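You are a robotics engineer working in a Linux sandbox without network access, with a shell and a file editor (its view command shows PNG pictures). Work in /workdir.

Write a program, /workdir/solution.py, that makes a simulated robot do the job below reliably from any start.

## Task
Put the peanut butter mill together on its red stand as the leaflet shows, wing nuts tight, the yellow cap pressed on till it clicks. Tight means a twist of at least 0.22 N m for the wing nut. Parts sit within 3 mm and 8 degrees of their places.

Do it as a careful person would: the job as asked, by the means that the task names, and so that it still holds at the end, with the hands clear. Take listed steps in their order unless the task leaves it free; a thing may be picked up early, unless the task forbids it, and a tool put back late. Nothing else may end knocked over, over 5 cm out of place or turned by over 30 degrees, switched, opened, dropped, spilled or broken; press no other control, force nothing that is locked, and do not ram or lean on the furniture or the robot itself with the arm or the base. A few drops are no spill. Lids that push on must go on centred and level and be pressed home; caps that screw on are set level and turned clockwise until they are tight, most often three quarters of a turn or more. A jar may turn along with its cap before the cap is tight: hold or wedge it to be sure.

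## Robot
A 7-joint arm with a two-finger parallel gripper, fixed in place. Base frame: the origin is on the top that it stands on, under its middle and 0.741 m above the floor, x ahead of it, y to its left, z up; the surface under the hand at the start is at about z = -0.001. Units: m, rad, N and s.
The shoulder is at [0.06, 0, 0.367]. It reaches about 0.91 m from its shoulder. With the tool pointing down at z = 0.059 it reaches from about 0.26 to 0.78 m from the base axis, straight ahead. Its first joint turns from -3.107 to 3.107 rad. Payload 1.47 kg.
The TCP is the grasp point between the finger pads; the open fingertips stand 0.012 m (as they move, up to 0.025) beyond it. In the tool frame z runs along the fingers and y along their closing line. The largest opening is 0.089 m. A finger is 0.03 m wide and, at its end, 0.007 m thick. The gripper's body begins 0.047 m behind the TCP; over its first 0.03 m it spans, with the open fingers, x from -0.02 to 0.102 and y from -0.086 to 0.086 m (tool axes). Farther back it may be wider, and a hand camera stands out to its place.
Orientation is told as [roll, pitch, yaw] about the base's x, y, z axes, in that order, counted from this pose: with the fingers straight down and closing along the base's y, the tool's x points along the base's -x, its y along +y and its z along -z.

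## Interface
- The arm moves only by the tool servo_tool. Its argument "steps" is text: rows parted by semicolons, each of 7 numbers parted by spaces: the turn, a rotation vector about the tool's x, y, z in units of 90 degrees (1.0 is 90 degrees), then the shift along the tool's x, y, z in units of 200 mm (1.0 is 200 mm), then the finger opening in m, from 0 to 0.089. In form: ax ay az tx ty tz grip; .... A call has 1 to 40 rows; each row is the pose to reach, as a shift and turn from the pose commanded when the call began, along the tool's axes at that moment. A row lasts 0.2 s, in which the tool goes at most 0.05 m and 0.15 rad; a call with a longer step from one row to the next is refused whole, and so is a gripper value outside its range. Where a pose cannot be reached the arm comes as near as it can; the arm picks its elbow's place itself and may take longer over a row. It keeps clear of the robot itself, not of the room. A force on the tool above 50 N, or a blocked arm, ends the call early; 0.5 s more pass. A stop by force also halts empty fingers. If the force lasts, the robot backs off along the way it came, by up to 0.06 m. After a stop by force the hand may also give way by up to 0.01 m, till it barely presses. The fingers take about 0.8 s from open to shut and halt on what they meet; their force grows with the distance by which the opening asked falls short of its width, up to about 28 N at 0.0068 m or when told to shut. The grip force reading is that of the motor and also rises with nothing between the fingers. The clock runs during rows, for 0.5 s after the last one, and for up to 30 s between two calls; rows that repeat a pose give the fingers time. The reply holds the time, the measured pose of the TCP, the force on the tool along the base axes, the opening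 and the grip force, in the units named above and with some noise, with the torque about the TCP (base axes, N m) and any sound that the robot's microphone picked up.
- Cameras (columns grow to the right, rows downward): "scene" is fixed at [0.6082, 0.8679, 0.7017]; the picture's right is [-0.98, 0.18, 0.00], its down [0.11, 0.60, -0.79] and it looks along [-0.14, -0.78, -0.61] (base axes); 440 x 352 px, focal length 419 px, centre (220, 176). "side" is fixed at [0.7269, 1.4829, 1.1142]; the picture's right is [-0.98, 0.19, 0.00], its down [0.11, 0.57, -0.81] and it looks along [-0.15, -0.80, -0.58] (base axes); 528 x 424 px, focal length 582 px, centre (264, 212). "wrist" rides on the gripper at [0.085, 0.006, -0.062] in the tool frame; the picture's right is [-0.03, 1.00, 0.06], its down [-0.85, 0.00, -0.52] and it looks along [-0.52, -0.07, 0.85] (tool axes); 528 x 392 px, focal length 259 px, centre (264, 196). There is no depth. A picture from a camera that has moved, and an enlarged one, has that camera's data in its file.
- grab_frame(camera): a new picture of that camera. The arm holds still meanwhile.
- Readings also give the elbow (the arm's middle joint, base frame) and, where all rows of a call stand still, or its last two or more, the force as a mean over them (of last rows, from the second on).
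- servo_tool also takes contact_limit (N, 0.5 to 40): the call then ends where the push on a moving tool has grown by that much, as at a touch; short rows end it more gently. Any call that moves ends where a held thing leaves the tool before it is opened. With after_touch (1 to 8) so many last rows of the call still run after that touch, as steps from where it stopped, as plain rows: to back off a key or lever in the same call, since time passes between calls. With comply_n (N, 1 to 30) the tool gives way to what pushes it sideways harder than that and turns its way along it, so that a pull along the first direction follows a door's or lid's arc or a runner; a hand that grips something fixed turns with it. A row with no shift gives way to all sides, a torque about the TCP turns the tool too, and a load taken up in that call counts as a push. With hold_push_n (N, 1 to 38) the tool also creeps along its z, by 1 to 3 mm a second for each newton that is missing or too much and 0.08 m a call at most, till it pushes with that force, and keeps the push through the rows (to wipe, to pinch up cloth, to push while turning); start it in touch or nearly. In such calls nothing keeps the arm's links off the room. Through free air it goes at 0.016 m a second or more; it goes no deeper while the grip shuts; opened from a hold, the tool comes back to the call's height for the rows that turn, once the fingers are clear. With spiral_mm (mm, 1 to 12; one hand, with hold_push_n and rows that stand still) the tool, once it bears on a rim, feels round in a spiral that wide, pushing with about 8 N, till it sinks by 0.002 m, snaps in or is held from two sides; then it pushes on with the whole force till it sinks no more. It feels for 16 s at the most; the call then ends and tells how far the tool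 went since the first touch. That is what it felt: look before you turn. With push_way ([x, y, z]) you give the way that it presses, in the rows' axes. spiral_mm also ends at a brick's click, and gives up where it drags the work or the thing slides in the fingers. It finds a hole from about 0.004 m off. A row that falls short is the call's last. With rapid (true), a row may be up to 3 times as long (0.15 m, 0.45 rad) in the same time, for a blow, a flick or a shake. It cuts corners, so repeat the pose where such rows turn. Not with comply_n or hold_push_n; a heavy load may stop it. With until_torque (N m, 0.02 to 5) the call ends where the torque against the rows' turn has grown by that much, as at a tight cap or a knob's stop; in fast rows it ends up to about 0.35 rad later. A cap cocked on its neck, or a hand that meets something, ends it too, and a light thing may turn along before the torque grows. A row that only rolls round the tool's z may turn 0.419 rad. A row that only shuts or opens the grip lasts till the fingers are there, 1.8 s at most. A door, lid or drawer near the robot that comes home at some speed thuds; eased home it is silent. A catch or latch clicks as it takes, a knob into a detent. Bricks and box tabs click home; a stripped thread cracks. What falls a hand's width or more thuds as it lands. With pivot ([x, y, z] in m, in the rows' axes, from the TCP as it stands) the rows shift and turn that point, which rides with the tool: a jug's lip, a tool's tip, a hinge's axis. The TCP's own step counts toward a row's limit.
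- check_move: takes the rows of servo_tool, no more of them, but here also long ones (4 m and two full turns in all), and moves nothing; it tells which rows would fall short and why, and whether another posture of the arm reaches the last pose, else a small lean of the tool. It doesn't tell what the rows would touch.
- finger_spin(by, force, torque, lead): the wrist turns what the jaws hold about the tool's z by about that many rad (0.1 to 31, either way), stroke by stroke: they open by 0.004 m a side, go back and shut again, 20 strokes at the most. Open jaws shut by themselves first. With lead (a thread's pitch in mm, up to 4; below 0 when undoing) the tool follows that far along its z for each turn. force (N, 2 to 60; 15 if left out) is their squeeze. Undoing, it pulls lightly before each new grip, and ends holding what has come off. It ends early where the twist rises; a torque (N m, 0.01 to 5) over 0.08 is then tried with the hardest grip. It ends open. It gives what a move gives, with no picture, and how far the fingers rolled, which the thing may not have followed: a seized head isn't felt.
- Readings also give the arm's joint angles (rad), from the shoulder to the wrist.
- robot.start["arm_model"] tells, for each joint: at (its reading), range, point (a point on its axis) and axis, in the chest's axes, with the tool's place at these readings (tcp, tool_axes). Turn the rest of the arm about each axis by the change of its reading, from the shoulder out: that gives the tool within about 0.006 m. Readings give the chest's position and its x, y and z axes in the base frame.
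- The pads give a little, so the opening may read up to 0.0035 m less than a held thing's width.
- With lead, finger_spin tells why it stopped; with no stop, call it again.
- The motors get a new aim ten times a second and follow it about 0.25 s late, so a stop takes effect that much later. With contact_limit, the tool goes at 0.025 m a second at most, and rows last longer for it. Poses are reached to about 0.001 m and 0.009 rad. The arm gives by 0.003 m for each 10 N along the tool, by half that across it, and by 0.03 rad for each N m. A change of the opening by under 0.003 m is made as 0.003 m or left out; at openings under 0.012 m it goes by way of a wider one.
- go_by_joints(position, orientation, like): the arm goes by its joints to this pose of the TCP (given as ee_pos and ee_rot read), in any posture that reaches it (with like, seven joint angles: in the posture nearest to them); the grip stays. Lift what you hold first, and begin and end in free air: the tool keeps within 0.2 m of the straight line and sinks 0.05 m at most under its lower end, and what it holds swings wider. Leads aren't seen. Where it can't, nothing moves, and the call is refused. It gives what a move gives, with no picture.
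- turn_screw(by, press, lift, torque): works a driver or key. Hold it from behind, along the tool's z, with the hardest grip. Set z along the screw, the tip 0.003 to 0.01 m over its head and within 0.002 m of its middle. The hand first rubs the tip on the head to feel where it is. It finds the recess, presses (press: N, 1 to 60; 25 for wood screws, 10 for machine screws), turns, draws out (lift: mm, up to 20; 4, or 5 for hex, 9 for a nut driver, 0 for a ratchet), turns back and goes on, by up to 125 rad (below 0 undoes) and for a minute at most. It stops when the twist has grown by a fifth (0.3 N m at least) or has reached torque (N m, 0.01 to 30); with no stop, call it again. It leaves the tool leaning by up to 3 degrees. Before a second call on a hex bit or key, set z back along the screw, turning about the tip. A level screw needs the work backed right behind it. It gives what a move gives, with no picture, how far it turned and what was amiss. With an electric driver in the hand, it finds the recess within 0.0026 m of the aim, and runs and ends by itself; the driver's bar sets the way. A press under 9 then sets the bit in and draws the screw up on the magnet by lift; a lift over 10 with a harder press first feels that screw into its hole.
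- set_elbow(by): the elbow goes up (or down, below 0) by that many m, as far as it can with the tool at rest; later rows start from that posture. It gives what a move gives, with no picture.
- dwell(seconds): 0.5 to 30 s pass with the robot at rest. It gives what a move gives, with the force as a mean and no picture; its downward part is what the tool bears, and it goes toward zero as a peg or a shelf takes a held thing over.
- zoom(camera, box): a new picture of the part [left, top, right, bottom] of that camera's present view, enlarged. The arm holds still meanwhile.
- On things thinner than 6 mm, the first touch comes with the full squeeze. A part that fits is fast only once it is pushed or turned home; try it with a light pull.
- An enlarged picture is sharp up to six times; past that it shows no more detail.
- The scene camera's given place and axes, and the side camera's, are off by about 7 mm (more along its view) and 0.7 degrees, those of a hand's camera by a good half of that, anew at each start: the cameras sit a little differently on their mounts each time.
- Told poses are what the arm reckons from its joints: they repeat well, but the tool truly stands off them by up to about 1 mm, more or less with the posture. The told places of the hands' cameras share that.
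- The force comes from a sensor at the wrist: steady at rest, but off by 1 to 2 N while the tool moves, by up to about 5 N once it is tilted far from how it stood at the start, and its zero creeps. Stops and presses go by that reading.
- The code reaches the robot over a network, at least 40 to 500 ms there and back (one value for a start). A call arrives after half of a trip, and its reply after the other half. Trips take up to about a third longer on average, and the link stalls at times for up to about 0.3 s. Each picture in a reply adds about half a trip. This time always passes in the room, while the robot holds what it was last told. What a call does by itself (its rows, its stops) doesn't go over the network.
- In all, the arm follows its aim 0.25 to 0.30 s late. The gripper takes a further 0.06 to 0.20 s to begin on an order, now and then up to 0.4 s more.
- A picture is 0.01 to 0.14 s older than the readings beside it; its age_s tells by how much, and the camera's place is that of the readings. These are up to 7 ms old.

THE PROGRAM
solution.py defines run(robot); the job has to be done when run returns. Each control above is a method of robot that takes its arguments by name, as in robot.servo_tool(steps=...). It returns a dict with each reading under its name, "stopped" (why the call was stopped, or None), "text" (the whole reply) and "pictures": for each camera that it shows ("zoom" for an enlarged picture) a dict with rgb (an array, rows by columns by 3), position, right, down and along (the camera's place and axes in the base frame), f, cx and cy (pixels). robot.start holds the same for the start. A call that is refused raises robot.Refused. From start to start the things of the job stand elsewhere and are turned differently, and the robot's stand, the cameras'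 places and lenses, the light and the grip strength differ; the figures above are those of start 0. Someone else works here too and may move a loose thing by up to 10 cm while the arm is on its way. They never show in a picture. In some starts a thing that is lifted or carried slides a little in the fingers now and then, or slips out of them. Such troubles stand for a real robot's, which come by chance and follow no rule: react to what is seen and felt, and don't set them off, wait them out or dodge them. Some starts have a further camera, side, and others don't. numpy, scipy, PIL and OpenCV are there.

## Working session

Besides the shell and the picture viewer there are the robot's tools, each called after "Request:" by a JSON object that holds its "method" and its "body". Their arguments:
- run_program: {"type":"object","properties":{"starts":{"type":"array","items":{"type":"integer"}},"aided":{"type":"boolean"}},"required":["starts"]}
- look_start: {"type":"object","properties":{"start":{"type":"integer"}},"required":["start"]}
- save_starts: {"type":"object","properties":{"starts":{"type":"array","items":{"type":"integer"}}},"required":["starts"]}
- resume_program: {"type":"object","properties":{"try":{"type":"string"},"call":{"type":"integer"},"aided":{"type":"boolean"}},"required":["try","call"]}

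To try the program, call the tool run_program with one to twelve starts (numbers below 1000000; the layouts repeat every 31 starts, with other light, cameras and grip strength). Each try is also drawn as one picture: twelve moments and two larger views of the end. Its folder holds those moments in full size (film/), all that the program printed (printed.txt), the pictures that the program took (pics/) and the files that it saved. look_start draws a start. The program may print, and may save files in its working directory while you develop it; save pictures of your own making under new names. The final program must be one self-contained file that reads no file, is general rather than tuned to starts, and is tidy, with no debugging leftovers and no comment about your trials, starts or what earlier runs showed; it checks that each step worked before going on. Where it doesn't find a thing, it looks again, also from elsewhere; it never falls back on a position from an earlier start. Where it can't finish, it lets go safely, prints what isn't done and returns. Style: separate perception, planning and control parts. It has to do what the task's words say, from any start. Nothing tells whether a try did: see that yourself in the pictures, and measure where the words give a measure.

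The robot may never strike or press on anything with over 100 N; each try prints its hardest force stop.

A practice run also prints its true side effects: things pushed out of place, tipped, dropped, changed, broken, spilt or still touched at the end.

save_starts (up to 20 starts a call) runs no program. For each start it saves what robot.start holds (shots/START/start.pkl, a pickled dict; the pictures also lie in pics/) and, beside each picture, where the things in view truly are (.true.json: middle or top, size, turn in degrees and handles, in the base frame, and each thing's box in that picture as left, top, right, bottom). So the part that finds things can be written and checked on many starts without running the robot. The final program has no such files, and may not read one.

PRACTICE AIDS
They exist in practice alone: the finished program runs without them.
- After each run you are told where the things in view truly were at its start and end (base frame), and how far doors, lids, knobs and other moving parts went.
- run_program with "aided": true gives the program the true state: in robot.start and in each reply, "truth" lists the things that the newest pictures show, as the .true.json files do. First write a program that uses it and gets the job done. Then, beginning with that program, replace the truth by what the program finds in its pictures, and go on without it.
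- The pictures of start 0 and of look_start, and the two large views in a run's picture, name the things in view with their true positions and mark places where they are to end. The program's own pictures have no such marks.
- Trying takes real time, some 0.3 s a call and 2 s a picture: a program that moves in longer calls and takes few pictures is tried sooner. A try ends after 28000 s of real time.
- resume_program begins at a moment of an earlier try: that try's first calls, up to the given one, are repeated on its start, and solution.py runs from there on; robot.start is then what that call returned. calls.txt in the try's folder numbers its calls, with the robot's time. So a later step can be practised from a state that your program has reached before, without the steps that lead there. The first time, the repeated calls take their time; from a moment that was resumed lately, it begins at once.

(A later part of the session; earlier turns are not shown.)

View /tmp/m466.png

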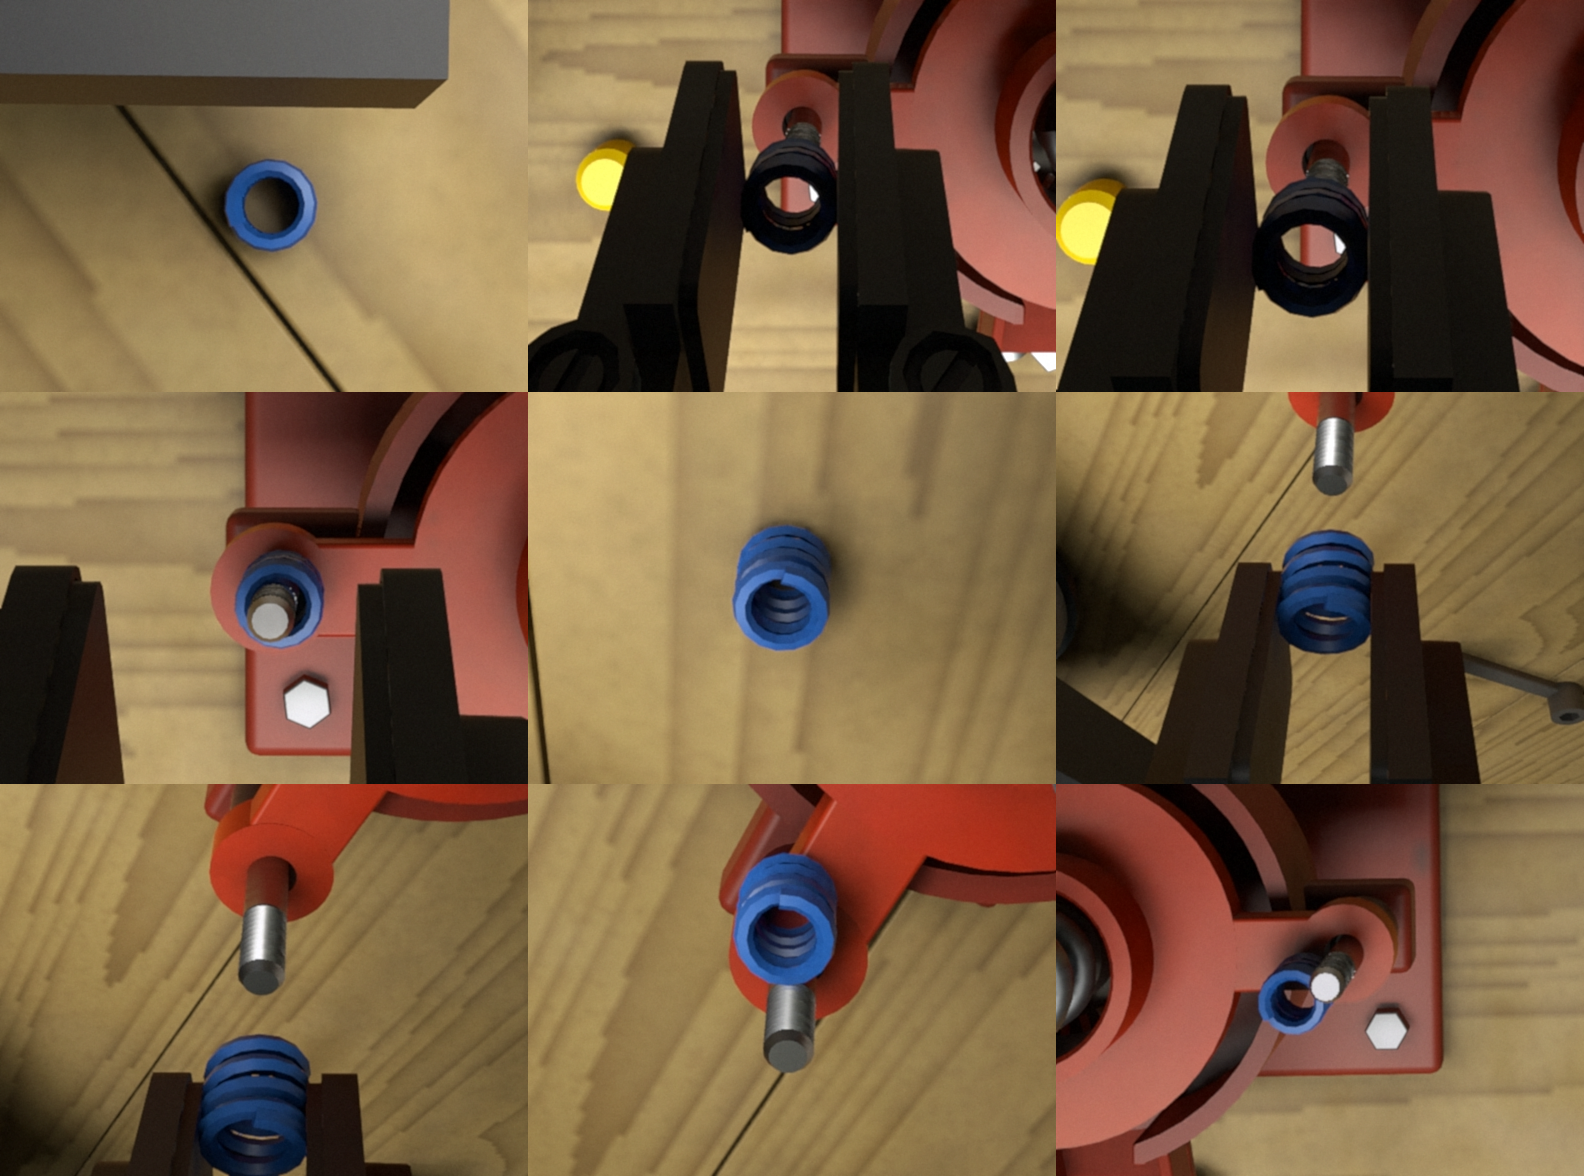

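```bash
cd /workdir && cat src/37_inhand.py; cat dev/t61.py; cat dev/t59.py; cat dev/off.py; cat /tmp/fixaim2.py
```

```text
# =============================================================================
# Perception: the part in the hand, and its place on the mill
# =============================================================================

def level_axes(tool):
    """Towards the camera's side, along the closing line, and up."""
    across = unit(tool.R[:, 1] * [1, 1, 0])
    return np.column_stack([np.cross(across, Z), across, Z])


def locate_drooping(body, view, others, axes, pads):
    """The support and the body of a part that is held by its rim, so that it may tip either way."""
    down = np.cross(Z, unit(body.middle - pads))
    guesses = [body.at(body.pose.turned(down * droop + axes[:, 1] * swing, pads))
               for droop in (-0.03, 0, 0.03, 0.06, 0.09) for swing in np.linspace(-0.15, 0.15, 11)]
    fits = [guess for _, guess in scan(guesses, [view], 8 * MM, 1 * MM, others, axes.T[::2], keep=5)]
    for _ in range(2):
        fits = [refine(fit, [view], others, 1.5 * MM, axes, x=3 * MM, y=3 * MM, z=3 * MM, roll=0.1, pitch=0.1)
                for fit in fits]
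    return best_scored((support(fit, [view], others)[0], fit) for fit in fits)


def locate_held(body, view, others):
    """Where the picture shows a held part that should be as the body is, or None.

    The part may have stayed as it was, slid or spun between the pads, or swung about the closing line.
    """
    axes, pads = level_axes(view.hand.pose), view.hand.pose.apply(0.02 * Z)

    def settle(guess, pitch):
        for _ in range(3):
            guess = refine(guess, [view], others, 1 * MM, axes, x=5 * MM, y=1 * MM, z=5 * MM, pitch=pitch, yaw=0.1)
        return support(guess, [view], others)[0], guess

    def best_of(angles, axis, pivot, pitch):
        guesses = [body.at(body.pose.turned(axis * angle, pivot)) for angle in angles]
        guesses = [guess for _, guess in scan(guesses, [view], 0.012, 0.8 * MM, others, axes.T[::2], keep=2)]
        return best_scored(settle(guess, pitch) for guess in (fit, *guesses))

    fit = refine(body, [view], others, 1.5 * MM, axes, x=1 * MM, y=1 * MM, yaw=0.1)
    score = support(fit, [view], others)[0]
    spins = np.linspace(-0.16, 0.16, 17) if body.radius > 0.06 else [0]
    slid_score, slid = best_of(spins, body.pose.R[:, 2], body.pose.p, 0.001)
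    if slid_score > score + 0.03 or slid_score > score and abs(slid.middle[2] - fit.middle[2]) > 2 * MM:
        score, fit = slid_score, slid
    swings = np.linspace(-0.3, 0.3, 13) if score > 0.5 else np.linspace(-0.9, 0.9, 31)
    swung_score, swung = best_of(swings, axes[:, 1], pads, 0.1)
    if swung_score > score + 0.06 and body.pose.apart(swung.pose)[1] * body.radius > 1.5 * MM:
        score, fit = swung_score, swung
    if abs((body.pose.p - pads) @ axes[:, 1]) > 0.035 and body.pose.tilt < 0.5:
        score, fit = best_scored([(score, fit), locate_drooping(body, view, others, axes, pads)])
    return fit if score > 0.4 else None


def locate_host(host, view, others):
    """By how much the picture shows the stand or the spindle to be off its known place."""
    for reach in (3.5 * MM, 6 * MM):
        guesses = host, scan([host], [view], reach, 0.6 * MM, others)[0][1]
        fits = [refine(guess, [view], others, 1.2 * MM, x=1 * MM, y=1 * MM) for guess in guesses]
        score, fit = best_scored((support(fit, [view], others)[0] - 20 * norm(fit.pose.p - host.pose.p), fit)
                                 for fit in fits)
        if score > 0.45:
            return fit.pose.p - host.pose.p
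    return np.zeros(3)


def locate_turned(part, view, others):
    """A fitted part's body, turned about its axis if the picture clearly shows it so."""
    def best_of(yaws):
        guesses = [part.body.at(part.body.pose.turned(Z * yaw)) for yaw in yaws]
        guesses = [guess for guess in guesses if outline(guess, view, others).share > 0.5]
        return best_fit(part.kind, guesses, [view], others, 6 * MM, 1 * MM) if guesses else (0, None)

    score, turned = best_of(np.linspace(-0.8, 0.8, 81))
    return turned if score > max(SEEN, best_of([0])[0] + 0.1) else part.body


src=open('/workdir/dev/t59.py').read().split("scene,G=survey2")[0].replace("return scene,groups[i+6:]","return scene,sc.eye.correction")
exec(src); exec(open('dev/ck.py').read())
scene,corr=survey2('runs/048_start450',70)
r=E(); r.start=pickle.load(open('shots/450/start.pkl','rb')); arm=Arm(r); eye=Eye(r,arm); eye.correction=corr
pl=Planner(arm.model,scene,eye.mount)
for s in STEPS[:2]: p=scene.of_kind(s.kind)[0]; p.body=pl.seat(s); p.fitted=True
pickle.dump(dumps(scene,arm,eye,call=99,k=2),open('/tmp/ck450.pkl','wb')); print([p.kind.name for p in scene.parts if not p.body])
exec(open('/workdir/dev/pv.py').read())
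def survey2(d,limit):
    groups,v0=groups_of(d,limit); pan=[g[0] for g in groups if len(g)<5]; i=len(pan); ring=[g[:6] for g in groups[i:i+6]]
    stand=match_stand(find_stand(pan,v0.pose.p),[groups[i-1][1]])
    wides=[g[0] for g in ring]; quarters=[v for g in ring for v in g[1:5]]; close=[g[5] for g in ring]
    sc=Scout(None,E()); stand=sc.fit_stand(stand,pan+wides,close,quarters); stand=sc.fit_stand(stand,pan+wides,close,quarters,-0.0026)
    for g in groups[i+6:]:
        for v in g: v.pose=v.told@sc.eye.correction
    scene=Scene(stand,find_leaflet(pan+wides,stand),wides); scene.identify(wides,quarters,stand.pose.p,.55,False)
    return scene,groups[i+6:]
scene,G=survey2('runs/048_start450',260)
print([(g[0].name,len(g)) for g in G]); part=scene.of_kind(SPINDLE)[0]; place=part.body.middle
c=pickle.load(open('runs/032_start78/ck_2.pkl','rb')); exec(open('dev/ck.py').read()); _,model,mount=restore_scene(c); ims=[]
for a,b,half in ((0,3,.25),(3,10,.65),(10,13,.25)):
    part.body=None; g=G[a:b]; t0=time.time()
    scene.identify([x[0] for x in g],[v for x in g for v in x[5:]]+[v for x in g for v in x[1:5]],place,half,True)
    B=part.body; print(a,B and (mm(B.middle),np.degrees(B.pose.tilt),np.degrees(B.pose.yaw)),round(time.time()-t0),flush=True)
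    if B:
        vs=clearest([v for x in g for v in x[1:]],B.middle,scene.bodies(part)); print(support(B,vs,scene.bodies(part))); ims+=[draw([B],v,others=scene.bodies(part)) for v in vs[:2]]
        pl=Planner(model,scene,mount)
        for t in pl.to_seat(part,STEPS[2]),pl.to_table(part): print(t and (round(t.cost,1),t.grip.low,round(lean_of(t.source.path[0].R),2),round(lean_of(t.target.path[0].R),2),np.degrees(t.goal.pose.tilt)))
mont(ims,'/tmp/m450.png',3,420)
import glob,pickle,sys,time,os
for _f in sorted(glob.glob('/workdir/src/*.py')): exec(compile(open(_f).read(),_f,'exec'))
sys.path.insert(0,'/workdir/dev'); from mont import mont
np.set_printoptions(precision=2,suppress=True,linewidth=220)
def mm(v): return np.round(np.asarray(v)*1000,1)
def rundir(r): return r if os.path.isdir(str(r)) else glob.glob('/workdir/runs/%03d_*'%int(r))[0]
def load(run):
    out=[]
    with open(rundir(run)+'/rec.pkl','rb') as f:
        while True:
            try: n,kw,r=pickle.load(f)
            except EOFError: break
            if isinstance(r,dict):
                for p in r['pictures'].values(): p['rgb']=cv2.imdecode(p['rgb'],1)
            out.append((n,kw,r))
    return out
class Replay:
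    class Refused(Exception): pass
    def __init__(s,rec): s.rec=rec; s.start=rec[0][2]; s.n=0
    def __getattr__(s,name):
        def call(**kw):
            s.n+=1; n,k,r=s.rec[s.n]
            assert n==name,(s.n,n,name)
            if isinstance(r,str): raise s.Refused(r)
            return r
        return call
def draw(bodies,v,zoom=2,crop=True,others=(),size=500,pad=10):
    im=cv2.resize(v.rgb[...,::-1],None,fx=zoom,fy=zoom,interpolation=cv2.INTER_CUBIC); allp=[]
    for b in bodies:
        l=outline(b,v,[o for o in [*bodies,*others] if o is not b]); Q=(l.pixels+.5)*zoom-.5; allp.append((v.project(b.skin)+.5)*zoom)
        for p in Q: cv2.circle(im,tuple(int(x) for x in np.round(p*16)),12,(0,255,0),-1,cv2.LINE_AA,4)
    if crop:
        Q=np.vstack(allp); c=(Q.min(0)+Q.max(0))/2; h=min(2000,(Q.max(0)-Q.min(0)).max()/2+pad)
        im=cv2.resize(cv2.getRectSubPix(im,(int(2*h),int(2*h)),tuple(map(float,np.clip(c,0,np.array(im.shape[1::-1])-1)))),(size,size))
    return im
_restore = restore
def restore(robot, c):
    global STEPS
    scene, arm, eye = _restore(robot, c); arm.aim = arm.tool; arm.opening = arm.width; scene.forget(scene.of_kind(SPINDLE)[0])
    return scene, arm, eye
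_do = Job.do
Job.do = lambda s, step: _do(s, step) if STEPS.index(step) < 5 else None
```

```bash
cd /workdir && cat src/30_view.py; diff /tmp/solution_v3_6f262c.py solution.py | grep -n -A25 -i "locate_host" | head -90
```

```text
# =============================================================================
# Perception: pictures, and fitting shapes to their edges
# =============================================================================

TONES = np.log(np.arange(256, dtype=np.float32) + 40)


class View:
    """A picture with the pose of its camera, and the hand as it stood then."""

    def __init__(self, picture, correction=Pose(), hand=None):
        axes = np.column_stack([picture[k] for k in ("right", "down", "along")])
        self.told = Pose(np.array(picture["position"], float), turn(turn_vector(axes)))
        self.pose = self.told @ correction
        self.rgb = np.ascontiguousarray(picture["rgb"])
        self.f = float(picture["f"])
        self.centre = np.array([picture["cx"], picture["cy"]]) - 0.5
        self.size = np.array(self.rgb.shape[1::-1])
        self.hand = hand

    def project(self, points):
        local = self.pose.local(points)
        return local[..., :2] / np.maximum(local[..., 2:], 1e-4) * self.f + self.centre

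    def rays(self, pixels):
        flat = (np.asarray(pixels, float) - self.centre) / self.f
        return np.concatenate([flat, np.ones_like(flat[..., :1])], -1) @ self.pose.R.T

    def on_level(self, pixels, z):
        rays = self.rays(pixels)
        return self.pose.p + rays * (z - self.pose.p[2]) / np.minimum(rays[..., 2:], -1e-3)

    def shows(self, pixels, margin=2):
        return ((pixels >= margin) & (pixels <= self.size - 1 - margin)).all(-1)

    def open_pixels(self, bodies=()):
        """A mask of the pixels that the hand and these bodies leave free."""
        mask = np.ones(self.size[::-1], np.uint8)
        for body in (self.hand, *bodies):
            for piece in body.shape.pieces:
                points = body.pose.apply(piece.skin * body.scale)
                points = points[self.pose.local(points)[:, 2] > 0.015]
                if len(points):
                    hull = cv2.convexHull(self.project(points).astype(np.int32))
                    cv2.fillConvexPoly(mask, hull, 0)
                    cv2.polylines(mask, [hull], True, 0, int(5 * MM / self.pixel_size(points.mean(0))) + 2)
        return mask

    def pixel_size(self, point):
        return max(self.pose.local(point)[2], 0.02) / self.f

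    @lru_cache(maxsize=16)
    def smooth(self, sigma):
        """The blurred picture, with its dark tones spread out."""
        return cv2.GaussianBlur(cv2.LUT(self.rgb, TONES), (0, 0), sigma)

    @lru_cache(maxsize=28)
    def grain(self, sigma):
        """Per pixel the doubled angle of its edge, as a vector up to 1 long for a clear edge."""
        gx, gy = (cv2.Sobel(self.smooth(sigma), cv2.CV_32F, *d, scale=0.125) for d in ((1, 0), (0, 1)))
        xx, yy, xy = (cv2.transform(product, np.ones((1, 3))) for product in (gx * gx, gy * gy, gx * gy))
        floor = 5 * float(np.median((xx + yy)[::3, ::3])) + 1e-6
        return cv2.merge([part / (xx + yy + floor) for part in (xx - yy, 2 * xy)]), floor


def sample(image, pixels):
    """The image's values at these pixels."""
    flat = pixels.reshape(-1, 2).astype(np.float32)
    grid = np.resize(flat, (len(flat) // 1024 + 1, 1024, 2))
    values = cv2.remap(image, grid, None, cv2.INTER_LINEAR, borderMode=cv2.BORDER_REPLICATE)
    return values.reshape(-1, *image.shape[2:])[:len(flat)].reshape(pixels.shape[:-1] + image.shape[2:])


@dataclass
class Outline:
    """The edge points of a body that a view shows; share is what others leave of them."""
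    points: np.ndarray
    pixels: np.ndarray
    normals: np.ndarray
    weights: np.ndarray
    share: float

    def doubled(self):
        nx, ny = self.normals.T
        return np.c_[nx * nx - ny * ny, 2 * nx * ny]


def outline(body, view, others=()):
    eye = view.pose.p
    points, tangents = body.edges(eye)
    weights = norm(np.cross(tangents, unit(points - eye)))
    own = ~body.hides(points, eye) & (weights > 0.15)
    points, tangents, weights = points[own], tangents[own], weights[own]
    pixels = view.project(points)
    seen = view.shows(pixels)
    for other in (*others, view.hand):
        if other is not None and seen.any() and other.may_hide(body, eye):
            seen[seen] = ~other.hides(points[seen], eye)
    along = unit(view.project(points + tangents * 0.1 * MM) - pixels)[seen]
    return Outline(points[seen], pixels[seen], along[:, ::-1] * [1, -1], weights[seen],
                   weights[seen].sum() / max(weights.sum(), 1e-9))


def support(body, views, others=(), sigma=1.0):
    """How well the pictures' edges bear out the body (up to 1), and how much of it is in view."""
    total = weight = share = 0.0
    for view in views:
        line = outline(body, view, others)
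        share += line.share / len(views)
        if len(line.points):
            steps = np.array([-1.0, 0.0, 1.0])[:, None, None] * line.normals
            agreement = (sample(view.grain(sigma)[0], line.pixels + steps) * line.doubled()).sum(-1)
            total += agreement.max(0) @ line.weights
            weight += line.weights.sum()
    return total / (weight + 3), share


def best_scored(pairs):
    """The (score, body) pair with the highest score."""
    return max(pairs, key=lambda pair: pair[0])


def colour(body, views, others=()):
    """The body's lightness against its surroundings, and its warmth (red over blue)."""
    found = []
    for view in views:
        points = body.skin
        seen = view.shows(view.project(points))
        for other in (body, view.hand, *others):
            seen &= ~other.hides(points, view.pose.p)
        if seen.sum() > 5:
            around = body.middle + 2 * body.radius * towards(circle(24))
            own, ground = (np.median(sample(view.smooth(0.5), view.project(p)), 0)
                           for p in (0.85 * points[seen] + 0.15 * body.middle, around))
            found.append((own[:2].mean() - ground[:2].mean(), own[0] - own[2]))
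    return np.mean(found, 0) if found else np.zeros(2)


def edge_offsets(view, line, reach):
    """For each outline point: how far off (pixels) the nearest clear edge is, and how clear."""
    sigma = 0.8 if reach < 5 else 1.5
    steps = np.arange(-np.ceil(reach) - 1.5, np.ceil(reach) + 1.75, 0.5)
    across = line.pixels[:, None] + steps[None, :, None] * line.normals[:, None]
    along = (line.normals[:, ::-1] * [1, -1])[:, None]
    tones = sum(sample(view.smooth(sigma), across + k * along) for k in (-1.5, 0, 1.5)) / 3
    slope = norm(tones[:, 2:] - tones[:, :-2])
    before, here, after = slope[:, :-2], slope[:, 1:-1], slope[:, 2:]
    clear = here ** 2 / (here ** 2 + view.grain(sigma)[1])
    merit = np.where((here >= before) & (here >= after),
                     clear * here ** 0.3 * np.exp(-(steps[2:-2] / reach) ** 2), 0)
    pick = np.arange(len(merit)), merit.argmax(1)
    bend = np.maximum(2 * here[pick] - before[pick] - after[pick], 1e-9)
    offsets = steps[2:-2][pick[1]] + np.clip(0.25 * (after[pick] - before[pick]) / bend, -0.5, 0.5)
    return offsets, np.where(merit[pick] > 0, clear[pick], 0)


FREEDOMS = ("x", "y", "z", "roll", "pitch", "yaw", "scale")


def refine(body, views, others=(), reach=2 * MM, axes=np.eye(3), **spreads):
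    """Fits a body to the edges near its outline.

    The keywords name what may change (FREEDOMS, along and about the given axes) and
    by how much it is expected to.
    """
    free = [FREEDOMS.index(name) for name in spreads]
    prior = 1 / np.array(list(spreads.values())) ** 2
    moved = np.zeros(len(free))
    for narrowing in (1, 1, 0.6, 0.4, 0.2, 0, 0):
        matrix, vector, middle = np.diag(prior), -prior * moved, body.middle
        for view in views:
            line = outline(body, view, others)
            if len(line.points) < 5:
                continue
            pixels = np.clip(narrowing * reach / view.pixel_size(middle), 1.5, 25)
            offsets, clear = edge_offsets(view, line, pixels)
            local = view.pose.local(line.points)
            inward = -(line.normals * local[:, :2]).sum(1) / local[:, 2]
            pull = np.c_[line.normals, inward] @ view.pose.R.T * (view.f / local[:, 2:])
            lever = line.points - middle
            rates = np.c_[pull @ axes, np.cross(lever, pull) @ axes, (lever * pull).sum(1)][:, free]
            weights = 0.3 * line.weights * clear / (1 + (offsets / (0.4 * pixels)) ** 2)
            matrix = matrix + rates.T @ (weights[:, None] * rates)
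            vector = vector + rates.T @ (weights * offsets)
        step = np.zeros(7)
        step[free] = np.linalg.solve(matrix, vector)
        moved += step[free]
        pose = body.pose.turned(axes @ step[3:6], middle)
        pose = pose.shifted(axes @ step[:3] + step[6] * (pose.p - middle))
        body = Body(body.shape, pose, body.scale * (1 + step[6]))
    return body


def scan(bodies, views, reach, grain, others=(), plane=(X, Y), keep=1):
    """Slides each body over a plane and gives the best-fitting (score, body) pairs.

    The grain is the coarseness of the search, as a length.
    """
    steps = np.arange(-reach, reach + grain / 4, grain / 2)
    shifts = (steps[:, None, None] * plane[0] + steps[None, :, None] * plane[1]).reshape(-1, 3)
    shifts = shifts[norm(shifts) <= reach]
    middle, layers = bodies[0].middle, []
    for view in views:
        wanted = 0.6 * grain / view.pixel_size(middle)
        sigma = min((1.0, 1.5, 2.2, 3.3, 5.0), key=lambda s: abs(np.log(s / wanted)))
        stride = max(1, int(sigma))
        half = int(1.3 * reach / view.pixel_size(middle) / stride) + 2
        padded = np.pad(view.grain(sigma)[0][::stride, ::stride], ((half,) * 2, (half,) * 2, (0, 0)))
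        layers.append((view, stride, half, padded))
    found = []
    for body in bodies:
        total, weight = np.zeros(len(shifts)), 3.0
        for view, stride, half, padded in layers:
            line = outline(body, view, others)
            if len(line.points) < 5:
                continue
            cells = np.round(line.pixels / stride).astype(int)
            cells = np.minimum(cells, (view.size - 1) // stride)
            (u0, v0), (u1, v1) = cells.min(0), cells.max(0) + 1
            pattern = np.zeros((v1 - v0, u1 - u0, 2), np.float32)
            np.add.at(pattern, (cells[:, 1] - v0, cells[:, 0] - u0),
                      line.doubled() * line.weights[:, None])
            scores = cv2.matchTemplate(padded[v0:v1 + 2 * half, u0:u1 + 2 * half], pattern,
                                       cv2.TM_CCORR)
            anchor = line.points.mean(0)
            total += sample(scores, (view.project(anchor + shifts) - view.project(anchor)) / stride + half)
            weight += line.weights.sum()
        best = total.argmax()
        found.append((total[best] / weight, body.at(body.pose.shifted(shifts[best]))))
    return sorted(found, key=lambda pair: -pair[0])[:keep]
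```

Request:
{"method": "save_starts", "body": {"starts": [466]}}

```text
shots/466: start.pkl, pics/000_scene.true.json, pics/000_wrist.true.json, pics/000_side.true.json
```

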